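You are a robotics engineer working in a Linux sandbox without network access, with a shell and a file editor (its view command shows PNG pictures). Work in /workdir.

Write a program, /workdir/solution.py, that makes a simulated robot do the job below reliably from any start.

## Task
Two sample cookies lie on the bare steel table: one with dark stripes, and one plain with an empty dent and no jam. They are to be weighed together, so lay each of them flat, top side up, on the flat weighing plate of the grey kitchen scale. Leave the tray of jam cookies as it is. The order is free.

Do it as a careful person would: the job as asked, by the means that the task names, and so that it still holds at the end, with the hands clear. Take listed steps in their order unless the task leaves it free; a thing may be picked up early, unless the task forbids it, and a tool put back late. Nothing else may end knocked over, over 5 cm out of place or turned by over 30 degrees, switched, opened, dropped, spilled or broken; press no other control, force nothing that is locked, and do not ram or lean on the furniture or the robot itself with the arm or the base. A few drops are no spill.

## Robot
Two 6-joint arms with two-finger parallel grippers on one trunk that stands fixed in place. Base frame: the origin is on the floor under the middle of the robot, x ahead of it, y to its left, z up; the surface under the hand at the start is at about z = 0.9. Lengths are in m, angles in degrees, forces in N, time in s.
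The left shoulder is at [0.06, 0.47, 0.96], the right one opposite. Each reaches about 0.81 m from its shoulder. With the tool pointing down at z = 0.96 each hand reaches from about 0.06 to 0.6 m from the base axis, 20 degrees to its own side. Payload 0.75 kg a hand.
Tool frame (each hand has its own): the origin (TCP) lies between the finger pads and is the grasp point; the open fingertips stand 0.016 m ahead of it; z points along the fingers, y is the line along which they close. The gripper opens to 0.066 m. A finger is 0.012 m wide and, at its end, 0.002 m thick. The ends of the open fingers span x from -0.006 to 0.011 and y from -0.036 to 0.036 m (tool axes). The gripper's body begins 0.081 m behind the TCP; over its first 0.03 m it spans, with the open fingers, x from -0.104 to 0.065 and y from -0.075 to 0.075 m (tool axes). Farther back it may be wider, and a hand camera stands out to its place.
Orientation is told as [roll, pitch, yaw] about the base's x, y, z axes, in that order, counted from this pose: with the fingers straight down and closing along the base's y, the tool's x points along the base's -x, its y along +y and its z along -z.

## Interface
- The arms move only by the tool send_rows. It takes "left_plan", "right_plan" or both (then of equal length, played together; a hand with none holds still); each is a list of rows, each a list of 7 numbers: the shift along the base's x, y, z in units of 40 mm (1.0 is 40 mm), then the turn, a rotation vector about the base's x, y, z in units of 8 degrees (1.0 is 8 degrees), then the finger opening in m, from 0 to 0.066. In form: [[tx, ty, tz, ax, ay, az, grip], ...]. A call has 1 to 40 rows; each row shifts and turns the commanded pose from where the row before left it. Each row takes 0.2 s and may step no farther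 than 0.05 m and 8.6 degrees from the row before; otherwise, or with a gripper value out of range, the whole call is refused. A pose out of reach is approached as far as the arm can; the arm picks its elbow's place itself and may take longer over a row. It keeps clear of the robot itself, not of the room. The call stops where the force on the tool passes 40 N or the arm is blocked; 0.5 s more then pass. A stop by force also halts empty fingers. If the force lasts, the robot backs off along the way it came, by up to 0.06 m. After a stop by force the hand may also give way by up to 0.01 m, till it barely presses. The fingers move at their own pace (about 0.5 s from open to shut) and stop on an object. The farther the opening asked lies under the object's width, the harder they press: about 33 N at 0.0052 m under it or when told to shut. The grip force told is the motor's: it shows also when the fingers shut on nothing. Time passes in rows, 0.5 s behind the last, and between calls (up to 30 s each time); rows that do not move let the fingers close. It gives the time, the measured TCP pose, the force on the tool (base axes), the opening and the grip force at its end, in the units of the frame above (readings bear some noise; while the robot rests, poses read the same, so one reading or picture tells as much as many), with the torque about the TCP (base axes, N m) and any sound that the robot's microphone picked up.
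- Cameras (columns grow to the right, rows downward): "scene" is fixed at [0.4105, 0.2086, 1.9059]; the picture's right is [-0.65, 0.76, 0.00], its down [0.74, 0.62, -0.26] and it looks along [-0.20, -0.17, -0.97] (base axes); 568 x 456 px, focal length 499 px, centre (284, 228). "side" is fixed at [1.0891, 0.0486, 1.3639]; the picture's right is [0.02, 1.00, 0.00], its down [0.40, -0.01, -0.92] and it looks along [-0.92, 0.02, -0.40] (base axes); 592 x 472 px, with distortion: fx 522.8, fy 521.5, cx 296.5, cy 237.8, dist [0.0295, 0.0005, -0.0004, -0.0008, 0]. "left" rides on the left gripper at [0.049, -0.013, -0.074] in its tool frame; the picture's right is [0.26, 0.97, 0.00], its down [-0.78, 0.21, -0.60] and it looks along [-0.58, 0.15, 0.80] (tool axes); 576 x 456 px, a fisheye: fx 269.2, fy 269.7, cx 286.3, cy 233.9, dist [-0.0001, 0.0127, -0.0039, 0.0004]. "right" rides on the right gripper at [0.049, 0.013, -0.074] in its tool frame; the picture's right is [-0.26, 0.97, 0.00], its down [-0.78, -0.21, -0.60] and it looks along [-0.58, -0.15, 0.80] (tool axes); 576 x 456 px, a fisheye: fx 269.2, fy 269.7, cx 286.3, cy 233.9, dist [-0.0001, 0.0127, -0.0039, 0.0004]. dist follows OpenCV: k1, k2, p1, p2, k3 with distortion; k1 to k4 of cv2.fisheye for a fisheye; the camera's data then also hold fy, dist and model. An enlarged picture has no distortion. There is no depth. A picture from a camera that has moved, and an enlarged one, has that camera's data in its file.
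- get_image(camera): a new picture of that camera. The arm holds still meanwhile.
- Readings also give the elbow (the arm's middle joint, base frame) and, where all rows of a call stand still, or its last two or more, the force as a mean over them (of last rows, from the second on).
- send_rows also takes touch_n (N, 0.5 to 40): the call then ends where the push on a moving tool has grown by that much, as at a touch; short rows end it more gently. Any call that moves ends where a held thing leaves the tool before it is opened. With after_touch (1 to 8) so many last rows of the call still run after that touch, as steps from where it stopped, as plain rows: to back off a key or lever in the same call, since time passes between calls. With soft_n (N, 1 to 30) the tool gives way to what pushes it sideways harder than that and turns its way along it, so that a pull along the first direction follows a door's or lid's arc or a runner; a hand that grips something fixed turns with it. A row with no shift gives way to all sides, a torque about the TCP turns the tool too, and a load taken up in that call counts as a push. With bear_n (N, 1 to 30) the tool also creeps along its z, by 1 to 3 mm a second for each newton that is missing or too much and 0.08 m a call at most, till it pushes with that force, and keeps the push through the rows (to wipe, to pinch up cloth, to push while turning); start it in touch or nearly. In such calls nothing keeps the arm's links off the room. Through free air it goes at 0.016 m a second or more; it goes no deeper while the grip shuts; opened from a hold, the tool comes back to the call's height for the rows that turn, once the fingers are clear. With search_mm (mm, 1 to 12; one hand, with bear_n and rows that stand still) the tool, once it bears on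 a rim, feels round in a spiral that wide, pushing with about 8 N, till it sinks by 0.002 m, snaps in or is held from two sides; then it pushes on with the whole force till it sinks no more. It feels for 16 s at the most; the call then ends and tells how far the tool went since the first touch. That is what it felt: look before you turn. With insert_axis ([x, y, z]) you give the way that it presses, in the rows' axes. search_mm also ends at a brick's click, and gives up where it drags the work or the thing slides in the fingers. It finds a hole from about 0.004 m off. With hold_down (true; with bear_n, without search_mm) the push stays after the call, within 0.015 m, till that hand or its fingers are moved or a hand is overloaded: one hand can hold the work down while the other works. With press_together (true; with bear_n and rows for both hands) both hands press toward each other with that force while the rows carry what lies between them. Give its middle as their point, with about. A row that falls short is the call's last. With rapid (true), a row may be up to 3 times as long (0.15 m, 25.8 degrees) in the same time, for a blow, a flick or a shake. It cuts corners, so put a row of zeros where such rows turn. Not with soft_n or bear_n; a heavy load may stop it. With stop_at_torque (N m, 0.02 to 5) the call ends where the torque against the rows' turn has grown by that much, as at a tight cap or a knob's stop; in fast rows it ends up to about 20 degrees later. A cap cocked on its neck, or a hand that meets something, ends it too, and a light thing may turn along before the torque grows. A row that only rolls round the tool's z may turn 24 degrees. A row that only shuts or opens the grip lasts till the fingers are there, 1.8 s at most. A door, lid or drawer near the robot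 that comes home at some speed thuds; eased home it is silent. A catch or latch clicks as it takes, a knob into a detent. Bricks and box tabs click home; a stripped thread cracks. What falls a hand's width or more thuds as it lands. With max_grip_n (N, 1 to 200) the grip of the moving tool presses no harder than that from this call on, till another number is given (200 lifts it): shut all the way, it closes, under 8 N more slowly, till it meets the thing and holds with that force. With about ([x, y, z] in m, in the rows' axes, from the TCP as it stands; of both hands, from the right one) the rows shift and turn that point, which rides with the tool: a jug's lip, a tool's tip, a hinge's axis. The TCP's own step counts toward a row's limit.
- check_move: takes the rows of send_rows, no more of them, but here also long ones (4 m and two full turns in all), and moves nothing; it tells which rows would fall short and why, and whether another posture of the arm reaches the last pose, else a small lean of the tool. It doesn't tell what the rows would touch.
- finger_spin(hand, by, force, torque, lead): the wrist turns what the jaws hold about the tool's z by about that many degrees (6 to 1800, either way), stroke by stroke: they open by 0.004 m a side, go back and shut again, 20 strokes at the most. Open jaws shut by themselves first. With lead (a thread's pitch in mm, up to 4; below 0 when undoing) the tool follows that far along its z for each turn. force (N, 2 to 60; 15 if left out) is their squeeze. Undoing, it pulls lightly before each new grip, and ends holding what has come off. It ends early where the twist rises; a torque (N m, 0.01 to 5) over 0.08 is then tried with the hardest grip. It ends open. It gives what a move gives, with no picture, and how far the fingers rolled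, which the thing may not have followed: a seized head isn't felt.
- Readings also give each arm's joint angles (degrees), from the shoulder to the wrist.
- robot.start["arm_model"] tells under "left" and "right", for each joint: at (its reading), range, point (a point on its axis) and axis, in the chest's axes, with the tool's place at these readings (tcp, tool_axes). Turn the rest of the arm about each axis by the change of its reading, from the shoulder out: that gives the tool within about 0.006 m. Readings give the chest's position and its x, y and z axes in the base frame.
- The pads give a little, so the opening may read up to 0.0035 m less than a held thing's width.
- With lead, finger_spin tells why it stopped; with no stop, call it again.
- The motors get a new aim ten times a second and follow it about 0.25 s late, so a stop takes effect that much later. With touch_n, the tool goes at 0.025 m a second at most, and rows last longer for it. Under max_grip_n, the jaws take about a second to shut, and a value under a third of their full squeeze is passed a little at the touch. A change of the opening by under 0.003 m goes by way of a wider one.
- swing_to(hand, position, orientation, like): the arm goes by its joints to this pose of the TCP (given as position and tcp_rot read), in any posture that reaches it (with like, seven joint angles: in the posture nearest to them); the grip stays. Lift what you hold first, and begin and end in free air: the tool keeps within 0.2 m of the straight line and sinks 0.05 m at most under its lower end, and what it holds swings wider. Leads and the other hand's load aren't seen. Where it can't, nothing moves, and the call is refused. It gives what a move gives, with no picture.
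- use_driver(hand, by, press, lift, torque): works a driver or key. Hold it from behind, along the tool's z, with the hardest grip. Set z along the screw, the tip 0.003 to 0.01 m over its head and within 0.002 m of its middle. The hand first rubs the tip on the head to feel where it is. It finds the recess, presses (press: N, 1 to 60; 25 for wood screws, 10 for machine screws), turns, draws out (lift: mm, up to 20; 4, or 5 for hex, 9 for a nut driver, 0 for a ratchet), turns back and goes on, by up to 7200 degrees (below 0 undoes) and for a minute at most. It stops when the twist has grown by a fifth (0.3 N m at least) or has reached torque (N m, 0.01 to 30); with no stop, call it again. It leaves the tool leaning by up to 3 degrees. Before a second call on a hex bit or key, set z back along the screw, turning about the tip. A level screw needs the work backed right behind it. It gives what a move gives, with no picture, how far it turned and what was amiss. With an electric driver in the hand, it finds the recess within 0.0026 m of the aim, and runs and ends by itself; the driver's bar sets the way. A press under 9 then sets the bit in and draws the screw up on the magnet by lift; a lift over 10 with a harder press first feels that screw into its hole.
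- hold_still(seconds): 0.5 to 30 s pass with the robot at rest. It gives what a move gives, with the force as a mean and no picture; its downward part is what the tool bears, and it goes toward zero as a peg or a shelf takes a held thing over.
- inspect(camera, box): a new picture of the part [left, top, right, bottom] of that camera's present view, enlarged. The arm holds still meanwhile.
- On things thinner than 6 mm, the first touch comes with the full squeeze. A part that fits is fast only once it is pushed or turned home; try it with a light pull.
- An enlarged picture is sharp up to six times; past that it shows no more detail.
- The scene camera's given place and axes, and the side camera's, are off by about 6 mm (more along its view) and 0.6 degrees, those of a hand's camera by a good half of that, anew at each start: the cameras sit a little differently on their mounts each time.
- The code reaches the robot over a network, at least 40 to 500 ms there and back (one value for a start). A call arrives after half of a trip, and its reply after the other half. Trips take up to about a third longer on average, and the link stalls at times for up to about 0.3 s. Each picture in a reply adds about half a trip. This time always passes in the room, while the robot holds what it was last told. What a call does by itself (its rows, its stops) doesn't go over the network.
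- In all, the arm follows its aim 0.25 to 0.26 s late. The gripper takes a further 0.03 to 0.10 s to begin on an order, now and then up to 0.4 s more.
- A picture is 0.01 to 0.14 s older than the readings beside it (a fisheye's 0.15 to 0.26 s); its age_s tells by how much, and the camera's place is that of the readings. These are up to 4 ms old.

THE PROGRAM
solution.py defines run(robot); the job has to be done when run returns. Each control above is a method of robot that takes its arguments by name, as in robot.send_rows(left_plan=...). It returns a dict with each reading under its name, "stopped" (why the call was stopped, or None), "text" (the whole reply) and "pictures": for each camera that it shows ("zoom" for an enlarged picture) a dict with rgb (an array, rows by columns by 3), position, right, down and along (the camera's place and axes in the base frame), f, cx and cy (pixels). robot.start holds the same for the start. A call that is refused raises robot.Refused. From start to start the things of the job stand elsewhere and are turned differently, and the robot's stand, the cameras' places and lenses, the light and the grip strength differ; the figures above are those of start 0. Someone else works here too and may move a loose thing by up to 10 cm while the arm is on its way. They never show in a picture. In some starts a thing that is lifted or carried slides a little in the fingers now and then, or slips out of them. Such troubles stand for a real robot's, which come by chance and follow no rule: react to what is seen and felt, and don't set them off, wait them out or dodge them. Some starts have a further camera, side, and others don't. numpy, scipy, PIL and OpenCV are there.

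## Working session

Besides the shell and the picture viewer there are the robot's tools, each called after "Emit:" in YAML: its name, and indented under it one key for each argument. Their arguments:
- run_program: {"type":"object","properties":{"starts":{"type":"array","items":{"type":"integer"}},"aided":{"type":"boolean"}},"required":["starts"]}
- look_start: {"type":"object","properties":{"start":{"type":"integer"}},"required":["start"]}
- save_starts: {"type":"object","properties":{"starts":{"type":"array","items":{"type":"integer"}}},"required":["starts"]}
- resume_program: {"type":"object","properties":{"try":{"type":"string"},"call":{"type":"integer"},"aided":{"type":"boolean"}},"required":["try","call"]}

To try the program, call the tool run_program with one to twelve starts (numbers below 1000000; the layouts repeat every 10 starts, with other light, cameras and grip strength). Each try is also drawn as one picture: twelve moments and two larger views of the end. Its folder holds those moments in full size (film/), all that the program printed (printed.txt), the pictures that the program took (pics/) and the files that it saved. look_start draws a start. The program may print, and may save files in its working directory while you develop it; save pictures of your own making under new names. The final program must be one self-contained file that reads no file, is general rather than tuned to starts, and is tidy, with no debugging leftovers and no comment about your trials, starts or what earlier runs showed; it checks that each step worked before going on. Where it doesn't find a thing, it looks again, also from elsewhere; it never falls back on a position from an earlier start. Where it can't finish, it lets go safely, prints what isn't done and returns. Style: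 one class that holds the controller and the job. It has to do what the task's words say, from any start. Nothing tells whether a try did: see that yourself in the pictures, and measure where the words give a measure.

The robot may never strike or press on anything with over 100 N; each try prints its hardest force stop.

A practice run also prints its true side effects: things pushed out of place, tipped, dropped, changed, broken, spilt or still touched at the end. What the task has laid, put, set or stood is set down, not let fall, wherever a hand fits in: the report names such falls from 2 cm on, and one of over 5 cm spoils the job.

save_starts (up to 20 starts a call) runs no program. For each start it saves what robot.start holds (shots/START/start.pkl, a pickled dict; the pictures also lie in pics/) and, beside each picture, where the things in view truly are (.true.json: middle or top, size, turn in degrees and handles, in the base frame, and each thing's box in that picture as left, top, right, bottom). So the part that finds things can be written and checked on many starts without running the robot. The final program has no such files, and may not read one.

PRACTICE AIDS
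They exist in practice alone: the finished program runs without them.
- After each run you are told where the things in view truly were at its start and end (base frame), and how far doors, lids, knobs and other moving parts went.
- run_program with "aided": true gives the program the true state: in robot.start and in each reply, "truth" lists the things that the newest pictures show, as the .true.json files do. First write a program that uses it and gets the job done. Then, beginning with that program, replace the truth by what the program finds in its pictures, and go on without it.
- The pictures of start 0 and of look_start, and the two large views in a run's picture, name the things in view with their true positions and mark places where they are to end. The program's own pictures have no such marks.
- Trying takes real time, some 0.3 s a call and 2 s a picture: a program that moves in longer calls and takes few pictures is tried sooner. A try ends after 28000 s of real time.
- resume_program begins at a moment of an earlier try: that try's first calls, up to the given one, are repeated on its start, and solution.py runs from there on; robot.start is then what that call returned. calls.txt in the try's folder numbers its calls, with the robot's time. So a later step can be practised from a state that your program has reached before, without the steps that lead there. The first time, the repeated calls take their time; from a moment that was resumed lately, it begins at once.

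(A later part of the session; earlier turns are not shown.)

```bash
cd /workdir; tail -n 30 runs/010_start*/res.txt
```

```text
==> runs/010_start0/res.txt <==
  laid for (27.0,30.0)
survey scale (404.0,61.0) 0.75 | plain 0.90 rel(-31.6,-275.6) | striped 0.87 rel(28.2,12.6)
  FAIL call 56 the plain cookie has moved
survey scale (404.0,61.0) 0.75 | plain 0.88 rel(-81.7,-357.0) | striped 0.88 rel(28.2,12.6)
 right plain head 33 lean 15 roll 0.2 table (4.9) place-true (-2.3,10.7)
  grasp z(2.3) w 0.0538 13.4
  held dead-true (-6.1,-4.3) seen-true None z 0.937 tilt 2 w 0.0536
  FAIL call 101 stopped in row 1 (right hand): the held thing left the tool; the commanded pose is now the measured one
survey scale (404.0,60.0) 0.0 | striped 0.80 rel(29.0,15.0) | plain 0.74 rel(-30.0,-15.0)
 left striped head -97 lean 15 roll 1.4 table (2.7) place-true (4.1,-7.0)
  grasp z(3.7) w 0.0614 15.1
  held dead-true (-0.8,8.1) seen-true None z 0.935 tilt 2 w 0.0614
  laid for (30.0,34.0)
survey scale (404.0,60.0) 0.0 | striped 0.88 rel(26.0,28.0) | plain 0.88 rel(-46.0,-22.0)
  FAIL call 150 the plain cookie is not under the hand
survey scale (404.0,60.0) 0.0 | striped 0.88 rel(26.0,28.0) | plain 0.88 rel(-46.0,-22.0)
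  FAIL call 155 the plain cookie is not under the hand
survey scale (404.0,60.0) 0.0 | striped 0.88 rel(26.0,28.0) | plain 0.88 rel(-46.0,-22.0)
  FAIL call 166 the plain cookie is not under the hand
survey scale (404.0,60.0) 0.0 | striped 0.88 rel(26.0,28.0) | plain 0.88 rel(-46.0,-22.0)
  FAIL call 172 the plain cookie is not under the hand
survey scale (404.0,60.0) 0.0 | striped 0.88 rel(26.0,28.0) | plain 0.88 rel(-46.0,-22.0)
  FAIL call 177 the plain cookie is not under the hand
survey scale (404.0,60.0) 0.0 | striped 0.88 rel(26.0,28.0) | plain 0.88 rel(-46.0,-22.0)
  FAIL call 182 the plain cookie is not under the hand
survey scale (404.0,60.0) 0.0 | striped 0.88 rel(26.0,28.0) | plain 0.88 rel(-46.0,-22.0)
  FAIL call 187 the plain cookie is not under the hand
survey scale (404.0,60.0) 0.0 | striped 0.88 rel(26.0,28.0) | plain 0.88 rel(-46.0,-22.0)
  FAIL call 192 the plain cookie is not under the hand
survey scale (404.0,60.0) 0.0 | striped 0.88 rel(26.0,28.0) | plain 0.88 rel(-46.0,-22.0)

==> runs/010_start5/res.txt <==
survey scale (465.0,46.0) 0.0 | plain 0.85 rel(70.0,-178.0) | striped 0.83 rel(-5.0,277.0)
 left striped head -20 lean 15 roll -2.3 table (5.6) place-true (-2.2,-4.0)
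  grasp z(1.9) w 0.0002 17.7
  FAIL call 28 the fingers closed without the cookie
survey scale (465.0,46.0) 0.0 | striped 0.84 rel(24.0,261.0) | plain 0.85 rel(70.0,-178.0)
  FAIL call 36 the striped cookie is not under the hand
survey scale (465.0,46.0) 0.0 | striped 0.85 rel(70.0,208.0) | plain 0.85 rel(70.0,-178.0)
 left striped head -24 lean 15 roll -1.8 table (5.3) place-true (-2.3,-5.5)
  grasp z(1.8) w 0.058 13.6
  FAIL call 66 stopped in row 4 (left hand): the held thing left the tool; the commanded pose is now the measured one
survey scale (465.0,46.0) 0.0 | striped 0.85 rel(70.0,197.0) | plain 0.85 rel(70.0,-178.0)
 left striped head -26 lean 15 roll -2.0 table (5.1) place-true (-1.5,-6.2)
  grasp z(1.9) w 0.0599 13.2
  FAIL call 97 stopped in row 4 (left hand): the held thing left the tool; the commanded pose is now the measured one
survey scale (465.0,46.0) 0.0 | striped 0.85 rel(76.0,188.0) | plain 0.85 rel(70.0,-178.0)
 left striped head -26 lean 15 roll -1.4 table (4.8) place-true (-2.2,-7.0)
  grasp z(1.5) w 0.062 12.7
  held dead-true (1.6,1.6) seen-true None z 0.941 tilt 0 w 0.062
  laid for (27.0,30.0)
survey scale (464.0,47.0) 0.75 | striped 0.90 rel(27.4,27.6) | plain 0.85 rel(68.7,-179.9)
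 right plain head 35 lean 19 roll -3.5 table (3.0) place-true (0.9,4.4)
  grasp z(1.1) w 0.0597 13.7
  FAIL call 170 the cookie slipped out of the fingers
survey scale (464.0,47.0) 0.75 | striped 0.90 rel(27.4,27.6) | plain 0.85 rel(81.7,-175.1)
 right plain head 35 lean 22 roll -3.4 table (3.7) place-true (0.3,4.3)
  grasp z(1.7) w 0.0621 12.3
  held dead-true (4.2,-2.3) seen-true (0.8,-1.1) z 0.942 tilt 2 w 0.0621
  laid for (-28.0,-31.0)
survey scale (464.0,46.0) 0.0 | striped 0.89 rel(27.0,29.0) | plain 0.88 rel(-25.0,-31.0)

==> runs/010_start6/res.txt <==
survey scale (407.0,2.0) 0.0 | plain 0.79 rel(-61.0,-163.0) | striped 0.69 rel(-112.0,286.0)
  FAIL call 20 the striped cookie is not under the hand
survey scale (407.0,2.0) 0.0 | plain 0.79 rel(-61.0,-163.0) | striped 0.74 rel(-68.0,221.0)
 left striped head -42 lean 15 roll -2.4 table (5.5) place-true (4.8,-6.6)
  grasp z(1.5) w 0.0591 13.9
  held dead-true (-10.1,-0.7) seen-true None z 0.939 tilt 0 w 0.0591
  laid for (27.0,30.0)
survey scale (406.0,3.0) 0.75 | striped 0.84 rel(34.3,22.6) | plain 0.79 rel(-62.1,-163.2)
 right plain head 47 lean 15 roll 4.8 table (2.4) place-true (-8.4,-7.6)
  grasp z(2.0) w 0.0613 14.1
  FAIL call 96 the cookie slipped out of the fingers
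survey scale (406.0,3.0) 0.75 | striped 0.84 rel(34.3,22.6) | plain 0.79 rel(-60.6,-46.2)
 right plain head 31 lean 15 roll 3.9 table (2.4) place-true (-9.0,-17.5)
  grasp z(1.7) w 0.0002 18.7
  FAIL call 113 the fingers closed without the cookie
survey scale (406.0,3.0) 0.75 | striped 0.85 rel(34.3,22.6) | plain 0.82 rel(-30.5,-34.6)
```

```bash
cd /workdir && cat dev/main.py
```

```text
"""Lay the striped and the plain sample cookie on the plate of the kitchen scale.

A cookie is wider than the open gripper, so it is held by its rim a little behind its
middle: the levelled fingertips glide just over the table until the cookie sits between
them, and then close. Hand positions are those of the point between the fingertips.
"""
from collections import namedtuple

import cv2
import numpy as np
from scipy import ndimage
from scipy.spatial.transform import Rotation

HANDS = ("left", "right")
KINDS = ("striped", "plain")

TABLE_Z = 0.9
TABLE_MIDDLE, TABLE_HALF = np.array([0.46, 0.0]), np.array([0.28, 0.66])
COOKIE_RADIUS = 0.036
RIM_HEIGHT = 0.008

# The scale in its own frame: origin at the plate's middle, x away from the display.
SCALE_HEIGHT = 0.018
PLATE_HALF = np.array([0.070, 0.073])
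BODY_MIDDLE, BODY_HALF = np.array([-0.018, 0.0]), np.array([0.110, 0.085])
DISPLAY_MIDDLE, DISPLAY_HALF = np.array([-0.104, 0.0]), np.array([0.012, 0.030])
BUTTON_MIDDLE, BUTTON_RADIUS = np.array([-0.104, -0.055]), 0.009
SLOT = np.array([0.027, 0.030])

TOOL_DOWN = np.diag([-1.0, 1.0, -1.0])
TIP = np.array([0.0025, 0.0, 0.016])
FULLY_OPEN, CRADLE, NARROW, HELD_AT_LEAST = 0.066, 0.063, 0.055, 0.045
GRIP_N = 15
GRIP_OFFSET = 0.015
ARM_LENGTH, HAND_LENGTH = 0.606, 0.216
HIGH_Z = TABLE_Z + 0.14
ROUNDS = 12

Cookie = namedtuple("Cookie", "kind xy score")
Scale = namedtuple("Scale", "xy yaw")
View = namedtuple("View", "rgb valid grid pitch")


class CookieWeigher:
    """The controller for both arms, the vision and the job."""

    def __init__(self, robot):
        self.robot = robot
        self.reading = robot.start
        self.aim = {hand: self.pose(hand) for hand in HANDS}
        self.opening = dict.fromkeys(HANDS, FULLY_OPEN)
        self.shoulder = {hand: np.array(robot.start["arm_model"][hand]["point"][0][:2])
                         for hand in HANDS}
        self.table_reading = dict.fromkeys(HANDS, TABLE_Z + 0.004)
        self.scale = None
        self.cookies = {}
        self.jam = []

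    # ---------------------------------------------------------------- geometry

    @staticmethod
    def turn(degrees):
        """The planar rotation; its columns point ahead and to the left."""
        c, s = np.cos(np.radians(degrees)), np.sin(np.radians(degrees))
        return np.array([[c, -s], [s, c]])

    @staticmethod
    def box_distance(points, middle, half, corner=0.0):
        """Signed distance to a rectangle with rounded corners, negative inside."""
        q = np.abs(points - middle) - half + corner
        return np.linalg.norm(np.maximum(q, 0), axis=-1) + np.minimum(q.max(axis=-1), 0) - corner

    @staticmethod
    def lattice(half, pitch):
        """Points on a regular grid around zero; rows go along x, columns along y."""
        nx, ny = np.ceil(np.broadcast_to(half, 2) / pitch).astype(int)
        return np.dstack(np.mgrid[-nx:nx + 1, -ny:ny + 1]) * pitch

    @staticmethod
    def attitude(heading, lean, roll=0.0):
        """Tool axes with the fingers leaning ahead by `lean` and rolled about the heading."""
        return Rotation.from_euler("yxz", [-lean, roll, heading], degrees=True).as_matrix() @ TOOL_DOWN

    def polar(self, hand, xy):
        """Distance and bearing of a place from a hand's shoulder."""
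        dx, dy = xy[:2] - self.shoulder[hand]
        return np.hypot(dx, dy), np.degrees(np.arctan2(dy, dx))

    def lean_to_reach(self, hand, xy, z):
        """The least outward lean with which a hand reaches a place with some room to spare."""
        for lean in range(15, 41):
            rise = z - self.reading["chest position"][2] + HAND_LENGTH * np.cos(np.radians(lean))
            reach = np.sqrt(ARM_LENGTH ** 2 - rise ** 2) + HAND_LENGTH * np.sin(np.radians(lean))
            if reach > self.polar(hand, xy)[0] + 0.02:
                return lean
        raise RuntimeError("the place is out of reach")

    def in_scale_frame(self, xy):
        return (xy - self.scale.xy) @ self.turn(self.scale.yaw)

    def support_height(self, xy):
        """Height above the table of what lies under a place."""
        over_scale = self.box_distance(self.in_scale_frame(xy), BODY_MIDDLE, BODY_HALF) < 0
        return SCALE_HEIGHT if over_scale else 0.0

    def plate_margin(self, xy):
        """How far the rim of a cookie at xy stays inside the weighing plate."""
        return -self.box_distance(self.in_scale_frame(xy), 0, PLATE_HALF) - COOKIE_RADIUS

    def clearance(self, points, cookie):
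        """Distance from each point to whatever stands around a cookie."""
        discs = [(other.xy, COOKIE_RADIUS) for other in self.cookies.values() if other is not cookie]
        discs += [(xy, 2 * COOKIE_RADIUS) for xy in self.jam]
        gaps = [np.linalg.norm(points - xy, axis=-1) - radius for xy, radius in discs]
        local = self.in_scale_frame(points)
        gaps.append(np.linalg.norm(local - BUTTON_MIDDLE, axis=-1) - BUTTON_RADIUS)
        if not self.support_height(cookie.xy):
            gaps.append(self.box_distance(local, BODY_MIDDLE, BODY_HALF))
        return np.min(gaps, axis=0)

    # ------------------------------------------------------------------ vision

    @staticmethod
    def project(picture, xy, z):
        """Pixels at which points at height z show in a picture."""
        points = np.concatenate([xy, np.full_like(xy[..., :1], z)], axis=-1)
        axes = np.array([picture["right"], picture["down"], picture["along"]])
        seen = (points - picture["position"]) @ axes.T
        radius = np.linalg.norm(seen[..., :2], axis=-1) + 1e-12
        terms = picture.get("dist", ())
        if picture.get("model") == "fisheye":
            ideal = np.arctan2(radius, seen[..., 2])
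        else:
            ideal, terms = radius / np.maximum(seen[..., 2], 1e-3), terms[:2]
        bent = ideal * (1 + sum(k * ideal ** (2 * i + 2) for i, k in enumerate(terms)))
        focal = [picture["f"], picture.get("fy", picture["f"])]
        return seen[..., :2] * (bent / radius)[..., None] * focal + [picture["cx"], picture["cy"]]

    def top_view(self, picture, middle, half, pitch, z):
        """A picture redrawn as a map of the level plane at height z."""
        grid = middle + self.lattice(half, pitch)
        pixels = (self.project(picture, grid, z) - 0.5).clip(-9, 9999).astype(np.float32)
        rows, columns = picture["rgb"].shape[:2]
        valid = np.all((pixels >= 0) & (pixels <= [columns - 1, rows - 1]), axis=-1)
        rgb = cv2.remap(np.asarray(picture["rgb"], np.float32), pixels, None, cv2.INTER_LINEAR,
                        borderMode=cv2.BORDER_REPLICATE)
        return View(rgb, valid, grid, pitch)

    @staticmethod
    def edge_field(view, image, blur, faint):
        """Gradients of an image, of about unit length where they are well over `faint`."""
        smooth = cv2.GaussianBlur(image, (0, 0), blur / view.pitch)
        slope = np.dstack(np.gradient(smooth, view.pitch))
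        return slope * (view.valid / np.hypot(np.linalg.norm(slope, axis=-1), faint))[..., None]

    @staticmethod
    def correlate(image, kernel):
        return cv2.filter2D(np.float32(image), -1, np.float32(kernel),
                            borderType=cv2.BORDER_CONSTANT)

    def rim_scores(self, view, skip_dark=False):
        """For each place, how much of a dough-coloured disc's outline surrounds it (0 to 1)."""
        red, green, blue = np.moveaxis(view.rgb + 15, -1, 0)
        edges = self.edge_field(view, np.log((red + green) / (2 * blue)), 0.002, 12.0)
        if skip_dark:
            dark = green < 0.45 * np.percentile(green, 98)
            edges[ndimage.binary_dilation(dark, iterations=round(0.003 / view.pitch))] = 0
        offsets = self.lattice(COOKIE_RADIUS + 0.006, view.pitch)
        radius = np.linalg.norm(offsets, axis=-1) + 1e-9
        ring = np.exp(-0.5 * ((radius - COOKIE_RADIUS) / 0.0015) ** 2)
        inward = -offsets * (ring / ring.sum() / radius)[..., None]
        return sum(self.correlate(edges[..., i], inward[..., i]) for i in (0, 1))

    @staticmethod
    def cookie_kind(view, xy):
        """Tells the cookies apart by where their tops are dark."""
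        radius = np.linalg.norm(view.grid - xy, axis=-1)
        top = (radius < 0.028) & view.valid
        if not view.valid[radius < 0.02].all():
            return None
        green, radius = view.rgb[top, 1], radius[top]
        dark = green < 0.58 * np.percentile(green, 85)
        middle, around = dark[radius < 0.012].mean(), dark[radius > 0.02].mean()
        if middle < 0.08 and around < 0.08:
            return "plain"
        if around > 0.12 and 0.1 < middle < around + 0.4:
            return "striped"
        return "jam" if middle > 0.4 else None

    def cookies_in(self, view, least=0.5):
        """All cookies in a top view, the clearest first."""
        scores = self.rim_scores(view)
        peaks = (scores > least) & (scores == ndimage.maximum_filter(scores, int(0.06 / view.pitch)))
        found = [Cookie(self.cookie_kind(view, xy), xy, score)
                 for xy, score in zip(view.grid[peaks], scores[peaks])]
        return sorted(found, key=lambda cookie: -cookie.score)

    def match_scale(self, view, yaws):
        """Best fit of the scale's outline, green display and dark button: (score, scale)."""
        red, green, blue = np.moveaxis(np.log(view.rgb + 15), -1, 0)
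        tint = green - (red + blue) / 2
        shade = self.edge_field(view, green, 0.7 * view.pitch, 8.0)
        hue = self.edge_field(view, tint, 0.7 * view.pitch, 8.0)
        shade, hue = shade @ [1, 1j], hue @ [1, 1j]
        offsets = self.lattice(0.16, view.pitch)
        best = (-np.inf, None)
        for yaw in yaws:
            local = offsets @ self.turn(yaw)
            parts = ((shade, 2, self.box_distance(local, BODY_MIDDLE, BODY_HALF, 0.02)),
                     (hue, 1, -self.box_distance(local, DISPLAY_MIDDLE, DISPLAY_HALF)),
                     (shade, 1, np.linalg.norm(local - BUTTON_MIDDLE, axis=-1) - BUTTON_RADIUS))
            scores = 1.0
            for edges, power, distance in parts:
                # Squared, the directions match whichever side of an edge is the brighter.
                band = np.exp(-0.5 * (distance / view.pitch) ** 2)
                normal = np.dstack(np.gradient(distance, view.pitch)) @ [1, 1j]
                field, kernel = edges ** power, normal ** power * band / band.sum()
                fit = self.correlate(field.real, kernel.real) + self.correlate(field.imag, kernel.imag)
                scores = scores * np.cbrt(np.maximum(fit, 0))
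            at = np.unravel_index(scores.argmax(), scores.shape)
            if scores[at] > best[0]:
                best = (scores[at], Scale(view.grid[at], float(yaw)))
        return best

    def picture(self, camera):
        return self.robot.get_image(camera=camera)["pictures"][camera]

    def close_up(self, camera, wide, xy, half, z):
        """An enlarged picture around a place, which `wide` shows from the same viewpoint."""
        pixels = self.project(wide, xy + self.lattice(half, half).reshape(-1, 2), z)
        size = wide["rgb"].shape[1::-1]
        low, high = pixels.min(axis=0).clip(0, size), pixels.max(axis=0).clip(0, size)
        if (high - low).min() < 16:
            return self.picture(camera)
        return self.robot.inspect(camera=camera, box=[int(v) for v in (*low, *high)])["pictures"]["zoom"]

    def find_scale(self, picture):
        z = TABLE_Z + SCALE_HEIGHT
        view = self.top_view(picture, TABLE_MIDDLE, TABLE_HALF, 0.003, z)
        score, rough = self.match_scale(view, np.arange(-180, 180, 4))
        if score < 0.4:
            return None
        view = self.top_view(picture, rough.xy, 0.165, 0.001, z)
        return self.match_scale(view, rough.yaw + np.arange(-3, 3.1, 0.75))[1]

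    def find_cookie(self, picture, kind, near, z, least=0.4):
        """The cookie of one kind close to where it is expected, or None."""
        view = self.top_view(picture, near, 0.085, 0.001, z)
        return next((cookie for cookie in self.cookies_in(view, least)
                     if cookie.kind == kind and np.linalg.norm(cookie.xy - near) < 0.045), None)

    def take_in(self, picture):
        """Adds what a picture shows to what is known; true once everything is found."""
        self.scale = self.scale or self.find_scale(picture)
        if not self.scale:
            return False
        view = self.top_view(picture, TABLE_MIDDLE, TABLE_HALF, 0.002, TABLE_Z + SCALE_HEIGHT)
        for rough in self.cookies_in(view):
            if rough.kind == "jam":
                self.jam.append(rough.xy)
            elif rough.kind in KINDS and rough.kind not in self.cookies:
                z = TABLE_Z + self.support_height(rough.xy) + RIM_HEIGHT
                self.cookies[rough.kind] = self.find_cookie(picture, rough.kind, rough.xy, z) or rough
        return len(self.cookies) == len(KINDS)

    def survey(self):
        """Finds the scale and the cookies afresh, with the hands out of the way."""
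        self.scale, self.cookies, self.jam = None, {}, []
        self.take_in(self.picture("scene"))

    # ------------------------------------------------------------------ motion

    def pose(self, hand):
        """Measured place of the fingertips and the tool's axes."""
        turned = Rotation.from_euler("xyz", self.reading[f"{hand}_tcp_rot"], degrees=True)
        axes = turned.as_matrix() @ TOOL_DOWN
        return self.reading[f"{hand}_position"] + axes @ TIP, axes

    def tip(self, hand):
        return self.pose(hand)[0]

    def lag(self, hand):
        """How far joint friction keeps the fingertips from their aim."""
        return self.tip(hand) - self.aim[hand][0]

    def send(self, hand, rows, **options):
        self.reading = self.robot.send_rows(**{f"{hand}_plan": rows}, **options)
        if self.reading["stopped"]:
            self.aim[hand] = self.pose(hand)
            raise RuntimeError(self.reading["stopped"])

    def move(self, hand, goal, axes=None, step=0.03):
        """Aims the fingertips at a goal, going there on an arc around the shoulder."""
        start, start_axes = self.aim[hand]
        goal, axes = np.array(goal, float), start_axes if axes is None else axes
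        spin = Rotation.from_matrix(axes @ start_axes.T).as_rotvec(degrees=True)
        ends = np.array([[*self.polar(hand, point), point[2]] for point in (start, goal)])
        length = np.linalg.norm((ends[1] - ends[0]) * [1, np.radians(ends[:, 0].max()), 1])
        count = int(np.clip(np.ceil(max(length / step, np.linalg.norm(spin) / 7)), 1, 40))
        path = []
        for share in np.linspace(0, 1, count + 1):
            distance, bearing, z = ends[0] + share * (ends[1] - ends[0])
            xy = self.shoulder[hand] + distance * self.turn(bearing)[:, 0]
            path.append([*xy, z] - Rotation.from_rotvec(share * spin, degrees=True).apply(start_axes @ TIP))
        self.send(hand, [np.r_[shift / 0.04, spin / count / 8, self.opening[hand]].tolist()
                         for shift in np.diff(path, axis=0)])
        self.aim[hand] = goal, axes
        if np.linalg.norm(self.lag(hand)) > 0.035:
            self.aim[hand] = self.pose(hand)
            raise RuntimeError(f"the {hand} hand fell short of its goal")

    def set_fingers(self, hand, opening, force=200):
        self.opening[hand] = opening
        self.send(hand, [[0, 0, 0, 0, 0, 0, opening]] * 3, max_grip_n=force)

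    def holding(self, hand):
        return (self.reading[f"{hand}_width"] > HELD_AT_LEAST
                and self.reading[f"{hand}_gripper_force"] > 2.5)

    def lower(self, hand, xy, lowest):
        """Steps down over xy till the hand sinks no more; false if it reaches `lowest` freely."""
        heights, forces = [self.tip(hand)[2]], []
        while heights[-1] > lowest and self.lag(hand)[2] < 0.02:
            sideways = (0.6 * (xy - self.tip(hand)[:2])).clip(-0.003, 0.003)
            self.move(hand, self.aim[hand][0] + [*sideways, -0.002])
            heights.append(self.tip(hand)[2])
            forces.append(self.reading[f"{hand}_ft_force"][2])
            if heights[-2] - heights[-1] < 0.0008 and forces[-1] > 12:
                break
        return heights[-1] > lowest

    def park(self, hand):
        """Lifts the empty hand and folds the arm over the robot's own deck."""
        self.opening[hand] = FULLY_OPEN
        tip = self.aim[hand][0]
        if tip[2] < TABLE_Z + 0.08:
            back = tip[:2] - 0.01 * self.turn(self.polar(hand, tip)[1])[:, 0]
            self.move(hand, [*back, TABLE_Z + 0.1], step=0.02)
        heading = -70 * np.sign(self.shoulder[hand][1])
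        rest = self.shoulder[hand] + 0.27 * self.turn(heading)[:, 0]
        self.move(hand, [*rest, HIGH_Z], self.attitude(heading, 5))

    # ------------------------------------------------------------------ taking

    def choose_heading(self, hand, cookie):
        """The way of approach, near the arm's own, that keeps both fingers clear of things."""
        lanes = np.array([(along, side) for along in np.linspace(-0.085, 0, 9) for side in (-0.038, 0.038)])
        natural = self.polar(hand, cookie.xy)[1]

        def merit(swerve):
            gaps = self.clearance(cookie.xy + lanes @ self.turn(natural + swerve).T, cookie)
            return min(gaps.min(), 0.015) - 1e-4 * abs(swerve)

        return natural + max(range(-50, 51, 5), key=merit)

    def bare_spot(self, cookie, heading):
        """Offset from a cookie to a place where both fingertips come down on bare table."""
        frame = self.turn(heading)
        offsets = self.lattice(0.1, 0.01).reshape(-1, 2)
        fingers = cookie.xy + (offsets[:, None] + [[0, -0.034], [0, 0.034]]) @ frame.T
        gaps = np.minimum(self.clearance(fingers, cookie),
                          np.linalg.norm(fingers - cookie.xy, axis=-1) - COOKIE_RADIUS)
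        # The table surely reaches as near to the robot as the things that stand on it.
        front = min(cookie.xy[0] - 0.02, self.scale.xy[0] - 0.085)
        room = np.minimum(gaps - 0.022, fingers[..., 0] - front).min(axis=1)
        merit = 20 * np.minimum(room, 0) - np.linalg.norm(offsets - [-0.04, 0], axis=1)
        return frame @ offsets[merit.argmax()]

    def sight(self, hand, cookie, near, z):
        """Where the hand's own camera has the cookie, and from how far above the fingertips are."""
        wide = self.picture(hand)
        found = self.find_cookie(wide, cookie.kind, near, z, least=0.55)
        if not found:
            found = self.find_cookie(self.close_up(hand, wide, near, 0.06, z), cookie.kind, near, z, 0.3)
        if not found:
            raise RuntimeError(f"the {cookie.kind} cookie is not under the hand")
        return found.xy, self.tip(hand)[2] - z

    def line_up(self, hand, cookie, heading, lean):
        """Measures the cookie's place in the arm's readings, and the roll that levels the hand.

        A tilted hand sees the cookie wander as it comes down, which tells the tilt.
        """
        ahead, left = self.turn(heading).T
        support = self.support_height(cookie.xy)
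        rim_z, low_z = TABLE_Z + support + RIM_HEIGHT, TABLE_Z + support + 0.04
        self.opening[hand] = NARROW
        self.move(hand, [*(cookie.xy - 0.01 * ahead), HIGH_Z], self.attitude(heading, lean))
        far, far_height = self.sight(hand, cookie, cookie.xy, rim_z)
        self.opening[hand] = CRADLE
        self.move(hand, [*(far - 0.01 * ahead), low_z], step=0.02)
        near, height = self.sight(hand, cookie, far, rim_z)
        tilt = (far - near) / (far_height - height)
        if np.linalg.norm(tilt) > 0.17:
            raise RuntimeError(f"the {cookie.kind} cookie has moved")
        roll = np.degrees(tilt @ left)
        axes = self.attitude(heading, lean, roll)
        if not support:
            spot = near - tilt * height + self.bare_spot(cookie, heading)
            self.move(hand, [*spot, low_z + 0.005], axes, step=0.02)
            self.move(hand, [*spot, TABLE_Z + 0.008], step=0.01)
            if not self.lower(hand, spot, TABLE_Z - 0.012) or self.tip(hand)[2] > TABLE_Z + 0.016:
                raise RuntimeError("the table was not felt where it should be")
            self.table_reading[hand] = self.tip(hand)[2]
            self.move(hand, [*spot, low_z + 0.015], step=0.02)
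        self.move(hand, [*(near - 0.02 * ahead), low_z + 0.008], axes, step=0.02)
        place, height = self.sight(hand, cookie, near, self.table_reading[hand] - 0.002 + support + RIM_HEIGHT)
        if np.linalg.norm(place - near) > 0.015:
            raise RuntimeError(f"the {cookie.kind} cookie has moved")
        return place - tilt * height, roll

    def grasp(self, hand, place, heading, floor):
        """Glides just over the floor till the cookie sits between the fingertips, and grips it."""
        ahead = self.turn(heading)[:, 0]
        self.move(hand, [*(place - 0.085 * ahead), floor + 0.04], step=0.02)
        self.move(hand, [*(place - 0.08 * ahead), floor + 0.008], step=0.01)
        self.move(hand, [*(place - 0.058 * ahead), floor + 0.004], step=0.008)
        for behind, height in ((0.048, 0.003), (0.034, 0.002), (0.02, 0.002), (0.005, 0.002)):
            self.move(hand, [*(place - behind * ahead), floor + height] - self.lag(hand), step=0.005)
        self.set_fingers(hand, 0.0, GRIP_N)
        if not self.holding(hand):
            raise RuntimeError("the fingers closed without the cookie")

    # ------------------------------------------------------------------ laying

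    def carry(self, hand, xy, z, axes):
        """Takes the held cookie to a place at a constant, low height."""
        start, start_axes = self.tip(hand)[:2], self.aim[hand][1]
        spin = Rotation.from_matrix(axes @ start_axes.T).as_rotvec()
        legs = int(np.ceil(np.linalg.norm(xy - start) / 0.06))
        for share in np.linspace(0, 1, legs + 1):
            sag = np.clip(-self.lag(hand)[2], -0.004, 0.011) if share else 0.012
            self.move(hand, [*(start + share * (xy - start)), z + sag],
                      Rotation.from_rotvec(share * spin).as_matrix() @ start_axes, step=0.015)
            if not self.holding(hand):
                raise RuntimeError("the cookie slipped out of the fingers")

    def held_place(self, near, z):
        """Where the scene camera has the held cookie, if enough of its rim shows."""
        picture = self.close_up("scene", self.robot.start["pictures"]["scene"], near, 0.07, z)
        view = self.top_view(picture, near, 0.07, 0.001, z)
        scores = self.rim_scores(view, skip_dark=True)
        scores[np.linalg.norm(view.grid - near, axis=-1) > 0.025] = 0
        return view.grid[scores == scores.max()][0] if scores.max() > 0.25 else None

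    def release(self, hand):
        """Opens the fingers; a grip that is nearly fully open must first be made narrower."""
        self.set_fingers(hand, FULLY_OPEN)
        for force in (25, 200):
            if self.holding(hand):
                self.set_fingers(hand, 0.0, force)
                self.set_fingers(hand, FULLY_OPEN)
        if self.holding(hand):
            raise RuntimeError("the fingers did not let go")

    def transfer(self, hand, cookie, slot):
        """Takes one cookie and lays it at a place on the plate."""
        lean = max(self.lean_to_reach(hand, cookie.xy, HIGH_Z), self.lean_to_reach(hand, slot, TABLE_Z + 0.06))
        heading = self.choose_heading(hand, cookie)
        support = self.support_height(cookie.xy)
        place, roll = self.line_up(hand, cookie, heading, lean)
        self.grasp(hand, place, heading, self.table_reading[hand] + support)
        rest_z = self.tip(hand)[2] - support + SCALE_HEIGHT

        heading = self.polar(hand, slot)[1]
        ahead = self.turn(heading)[:, 0]
        goal = slot + (place - cookie.xy) - GRIP_OFFSET * ahead
        self.carry(hand, goal - 0.012 * ahead, rest_z + 0.012, self.attitude(heading, lean, roll))
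        tip = self.tip(hand)
        seen = self.held_place(slot + tip[:2] - goal, TABLE_Z + SCALE_HEIGHT + RIM_HEIGHT + tip[2] - rest_z)
        if seen is not None:
            goal = tip[:2] + slot - seen
        self.move(hand, [*goal, rest_z + 0.008] - self.lag(hand), step=0.005)
        if not self.lower(hand, goal, rest_z - 0.012):
            raise RuntimeError("the plate was not felt where it should be")
        self.release(hand)
        self.move(hand, self.aim[hand][0] + [*(-0.01 * ahead), 0.05], step=0.008)

    # --------------------------------------------------------------------- job

    def nearest_hand(self, xy):
        return min(HANDS, key=lambda hand: self.polar(hand, xy)[0])

    def unfinished(self):
        """The kinds of cookie that are not seen lying on the plate, clear of the other."""
        laid = [cookie for cookie in self.cookies.values() if self.plate_margin(cookie.xy) > -0.002]
        if len(laid) == 2 and np.linalg.norm(laid[0].xy - laid[1].xy) < 2 * COOKIE_RADIUS - 0.005:
            laid = [min(laid, key=lambda cookie: cookie.score)]
        return [kind for kind in KINDS if kind not in [cookie.kind for cookie in laid]]

    def plan(self, waiting):
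        """The next cookie to move and its place: the two share a diagonal of the plate."""
        frame = self.turn(self.scale.yaw)
        cookie = waiting[0]
        if len(waiting) < len(self.cookies):
            other = next(other for other in self.cookies.values() if other is not cookie)
            places = self.scale.xy + self.lattice(0.04, 0.001).reshape(-1, 2) @ frame.T
            gaps = np.linalg.norm(places - other.xy, axis=1) - 2 * COOKIE_RADIUS
            room = np.minimum(self.plate_margin(places), gaps - 0.002)
            if room.max() > 0.002:
                return cookie, places[room.argmax()]
            orders = [(other, cookie)]
        else:
            on_scale = [cookie for cookie in waiting if self.support_height(cookie.xy)]
            orders = [(first, waiting[0] if first is waiting[-1] else waiting[-1])
                      for first in on_scale or waiting]

        def effort(choice):
            (first, second), corner = choice
            reach, _ = self.polar(self.nearest_hand(first.xy), self.scale.xy + corner)
            later_reach, bearing = self.polar(self.nearest_hand(second.xy), self.scale.xy - corner)
            return max(reach, later_reach) - corner @ self.turn(bearing)[:, 0]

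        corners = [frame @ (SLOT * [x, y]) for x in (-1, 1) for y in (-1, 1)]
        (first, _), corner = min(((order, corner) for order in orders for corner in corners), key=effort)
        return first, self.scale.xy + corner

    def withdraw(self, hand):
        """Sets down whatever the hand still holds, lets go and parks it."""
        for _ in range(3):
            try:
                if self.holding(hand):
                    self.lower(hand, self.tip(hand)[:2], TABLE_Z - 0.005)
                    self.release(hand)
                self.park(hand)
                return
            except (RuntimeError, self.robot.Refused) as trouble:
                print(f"Withdrawing the {hand} hand: {trouble}")

    def run(self):
        for hand in HANDS:
            self.withdraw(hand)
        self.survey()
        for _ in range(ROUNDS):
            waiting = [self.cookies[kind] for kind in self.unfinished() if kind in self.cookies]
            if not waiting:
                break
            cookie, slot = self.plan(waiting)
            hand = self.nearest_hand(cookie.xy)
            try:
                self.transfer(hand, cookie, slot)
            except (RuntimeError, self.robot.Refused) as trouble:
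                print(f"Looking again for the {cookie.kind} cookie: {trouble}")
            self.withdraw(hand)
            self.survey()
        for kind in self.unfinished():
            print(f"Not done: the {kind} cookie is not seen lying on the weighing plate.")
        if not self.unfinished():
            print("Both sample cookies lie on the weighing plate.")


def run(robot):
    CookieWeigher(robot).run()
```

```bash
cd /workdir && cat dev/harness.py; ls runs/010_*; ls dev; cat dev/geo.py
```

```text
import pickle, builtins
class Spy:
    def __init__(s,r): s.r=r; s.start=r.start; s.Refused=r.Refused; s.truth={}; s.log=[]; s.last=r.start; s.tag=''; s.up(r.start); s.n=0
    def up(s,o):
        t=o.get('truth') or []
        for x in (t['things'] if isinstance(t,dict) else t): s.truth[x['name']]=x
    def __getattr__(s,name):
        def call(**kw):
            o=getattr(s.r,name)(**kw); s.up(o); s.n+=1
            if 'left_position' in o: s.last=o
            for cam,p in (o.get('pictures') or {}).items():
                s.log.append(dict(tag=s.tag,cam=kw.get('camera'),zoom=cam=='zoom',pic=p,truth=dict(s.truth),read={k:v for k,v in s.last.items() if k not in('pictures','truth','text')}))
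            return o
        return call
NAME={'plain':'plain test cookie','striped':'striped cookie'}
mm=lambda v:'('+','.join(f'{x*1e3:.1f}' for x in np.atleast_1d(v))+')'
class Dev(CookieWeigher):
    def __init__(s,robot):
        s.mf=open('moves.txt','w'); s.rf=open('res.txt','w'); s.ev=[]; super().__init__(Spy(robot))
    def say(s,*a): print(*a,file=s.rf,flush=True); print('##',*a,file=s.mf,flush=True)
    def true(s,kind):
        t=s.robot.truth.get(NAME[kind]); return np.array(t['centre']) if t else np.full(3,np.nan)
    def line(s,h,tag):
        o=s.reading; F=s.turn(s.polar(h,s.tip(h))[1]); l=s.lag(h); f=np.array(o[h+'_ft_force'])
        print(s.robot.n,f"{o['time']:.1f}",h[0],tag,'tip',mm(s.tip(h)-[0,0,.9]),'lag',mm([*(l[:2]@F),l[2]]),'F',np.r_[f[:2]@F,f[2]].round(0),f'roll {np.degrees(s.pose(h)[1][2,1]):.1f} w',o[h+'_width'],o[h+'_gripper_force'],*o['text'].split('chest axes')[1].split('\n')[1:],file=s.mf,flush=True)
    def move(s,h,*a,**k):
        try: return super().move(h,*a,**k)
        finally: s.line(h,'mv')
    def set_fingers(s,h,*a,**k):
        try: return super().set_fingers(h,*a,**k)
        finally: s.line(h,'grip')
    def survey(s):
        s.robot.tag=('survey',); super().survey(); out='survey'
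        if s.scale:
            out+=f' scale {mm(s.scale.xy)} {s.scale.yaw}'
            for k,c in s.cookies.items(): out+=f' | {k} {c.score:.2f} rel{mm(s.in_scale_frame(c.xy))}'
        s.say(out)
    def sight(s,h,c,near,z):
        s.robot.tag=('sight',h,c.kind,near,z); r=super().sight(h,c,near,z); print('## sight',mm(r[0]),mm(r[1]),file=s.mf); return r
    def line_up(s,h,c,heading,lean):
        s.c=c; s.h=h; r=super().line_up(h,c,heading,lean)
        s.say(f' {h} {c.kind} head {heading:.0f} lean {lean} roll {r[1]:.1f} table {mm(s.table_reading[h]-.9)} place-true {mm((r[0]-s.true(c.kind)[:2])@s.turn(heading))}')
        s.ev.append(('lineup',h,c.kind,c.xy,heading,lean,r[0],r[1],s.true(c.kind))); return r
    def grasp(s,h,place,heading,floor):
        try: super().grasp(h,place,heading,floor)
        finally: s.say(f'  grasp z{mm(s.tip(h)[2]-floor)} w',s.reading[h+'_width'],s.reading[h+'_gripper_force'])
    def held_place(s,*a):
        near,z=a[-2:]
        s.robot.tag=('held',s.h,s.c.kind,near,z,tuple(s.scale)); r=super().held_place(*a)
        if s.robot.truth:
            s.picture(s.h)
            t=s.true(s.c.kind); ts=t[:2]-s.robot.truth['kitchen scale pan']['top'][:2]+s.scale.xy; F=s.turn(s.polar(s.h,near)[1])
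            s.say(f'  held dead-true {mm((near-ts)@F)} seen-true {None if r is None else mm((r-ts)@F)} z {t[2]} tilt',s.robot.truth[NAME[s.c.kind]]['tilt'],'w',s.reading[s.h+'_width'])
            s.ev.append(('held',s.h,near,r,ts,t,s.tip(s.h)))
        else: s.say('  held seen-dead',None if r is None else mm(r-near),'w',s.reading[s.h+'_width'])
        return r
    def transfer(s,h,c,slot):
        try: super().transfer(h,c,slot); s.say('  laid for',mm(s.in_scale_frame(slot)))
        except Exception as e: s.say('  FAIL call',s.robot.n,str(e)[:110]); raise
def run(robot):
    d=Dev(robot)
    try: d.run()
    finally: pickle.dump((d.robot.log,d.ev),open('log.pkl','wb'))
runs/010_start0:
calls.txt
film
film.png
log.pkl
moves.txt
pics
printed.txt
res.txt
solution.py

runs/010_start5:
calls.txt
film
film.png
log.pkl
moves.txt
pics
printed.txt
res.txt
solution.py

runs/010_start6:
calls.txt
film
film.png
log.pkl
moves.txt
pics
printed.txt
res.txt
solution.py
a.png
base.py
base2.py
expo.py
geo.py
harness.py
l1.txt
l2.txt
list.py
m_left0.png
m_left1.png
m_right0.png
m_right1.png
m_scene0.png
m_scene1.png
m_side0.png
m_side1.png
main.py
mont.py
pnp.py
t1.py
v1.py
import numpy as np, cv2
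def axes(pic): return np.array([pic['right'],pic['down'],pic['along']],float)
def project(pic,P):
    q=(np.asarray(P,float)-pic['position'])@axes(pic).T
    x,y,z=q[...,0],q[...,1],q[...,2]
    if pic.get('model')=='fisheye':
        r=np.hypot(x,y)+1e-12; t=np.arctan2(r,z); k=pic['dist']
        s=t*(1+k[0]*t**2+k[1]*t**4+k[2]*t**6+k[3]*t**8)/r
    else:
        s=1/np.maximum(z,1e-6)
        if pic.get('model')=='radial':
            r2=(x*x+y*y)*s*s; s=s*(1+pic['dist'][0]*r2+pic['dist'][1]*r2*r2)
    return np.stack([pic['cx']+pic['f']*x*s,pic['cy']+pic.get('fy',pic['f'])*y*s],-1)
def top(pic,c,half,res,z):
    xs=c[0]+np.arange(-half[0],half[0]+1e-9,res); ys=c[1]+np.arange(-half[1],half[1]+1e-9,res)
    X,Y=np.meshgrid(xs,ys,indexing='ij'); uv=(project(pic,np.stack([X,Y,0*X+z],-1))-0.5).astype(np.float32)
    return cv2.remap(pic['rgb'],uv[...,0],uv[...,1],cv2.INTER_LINEAR)
def things(t):
    if isinstance(t,dict): t=t['things']
    return {x['name']:x for x in t}
```

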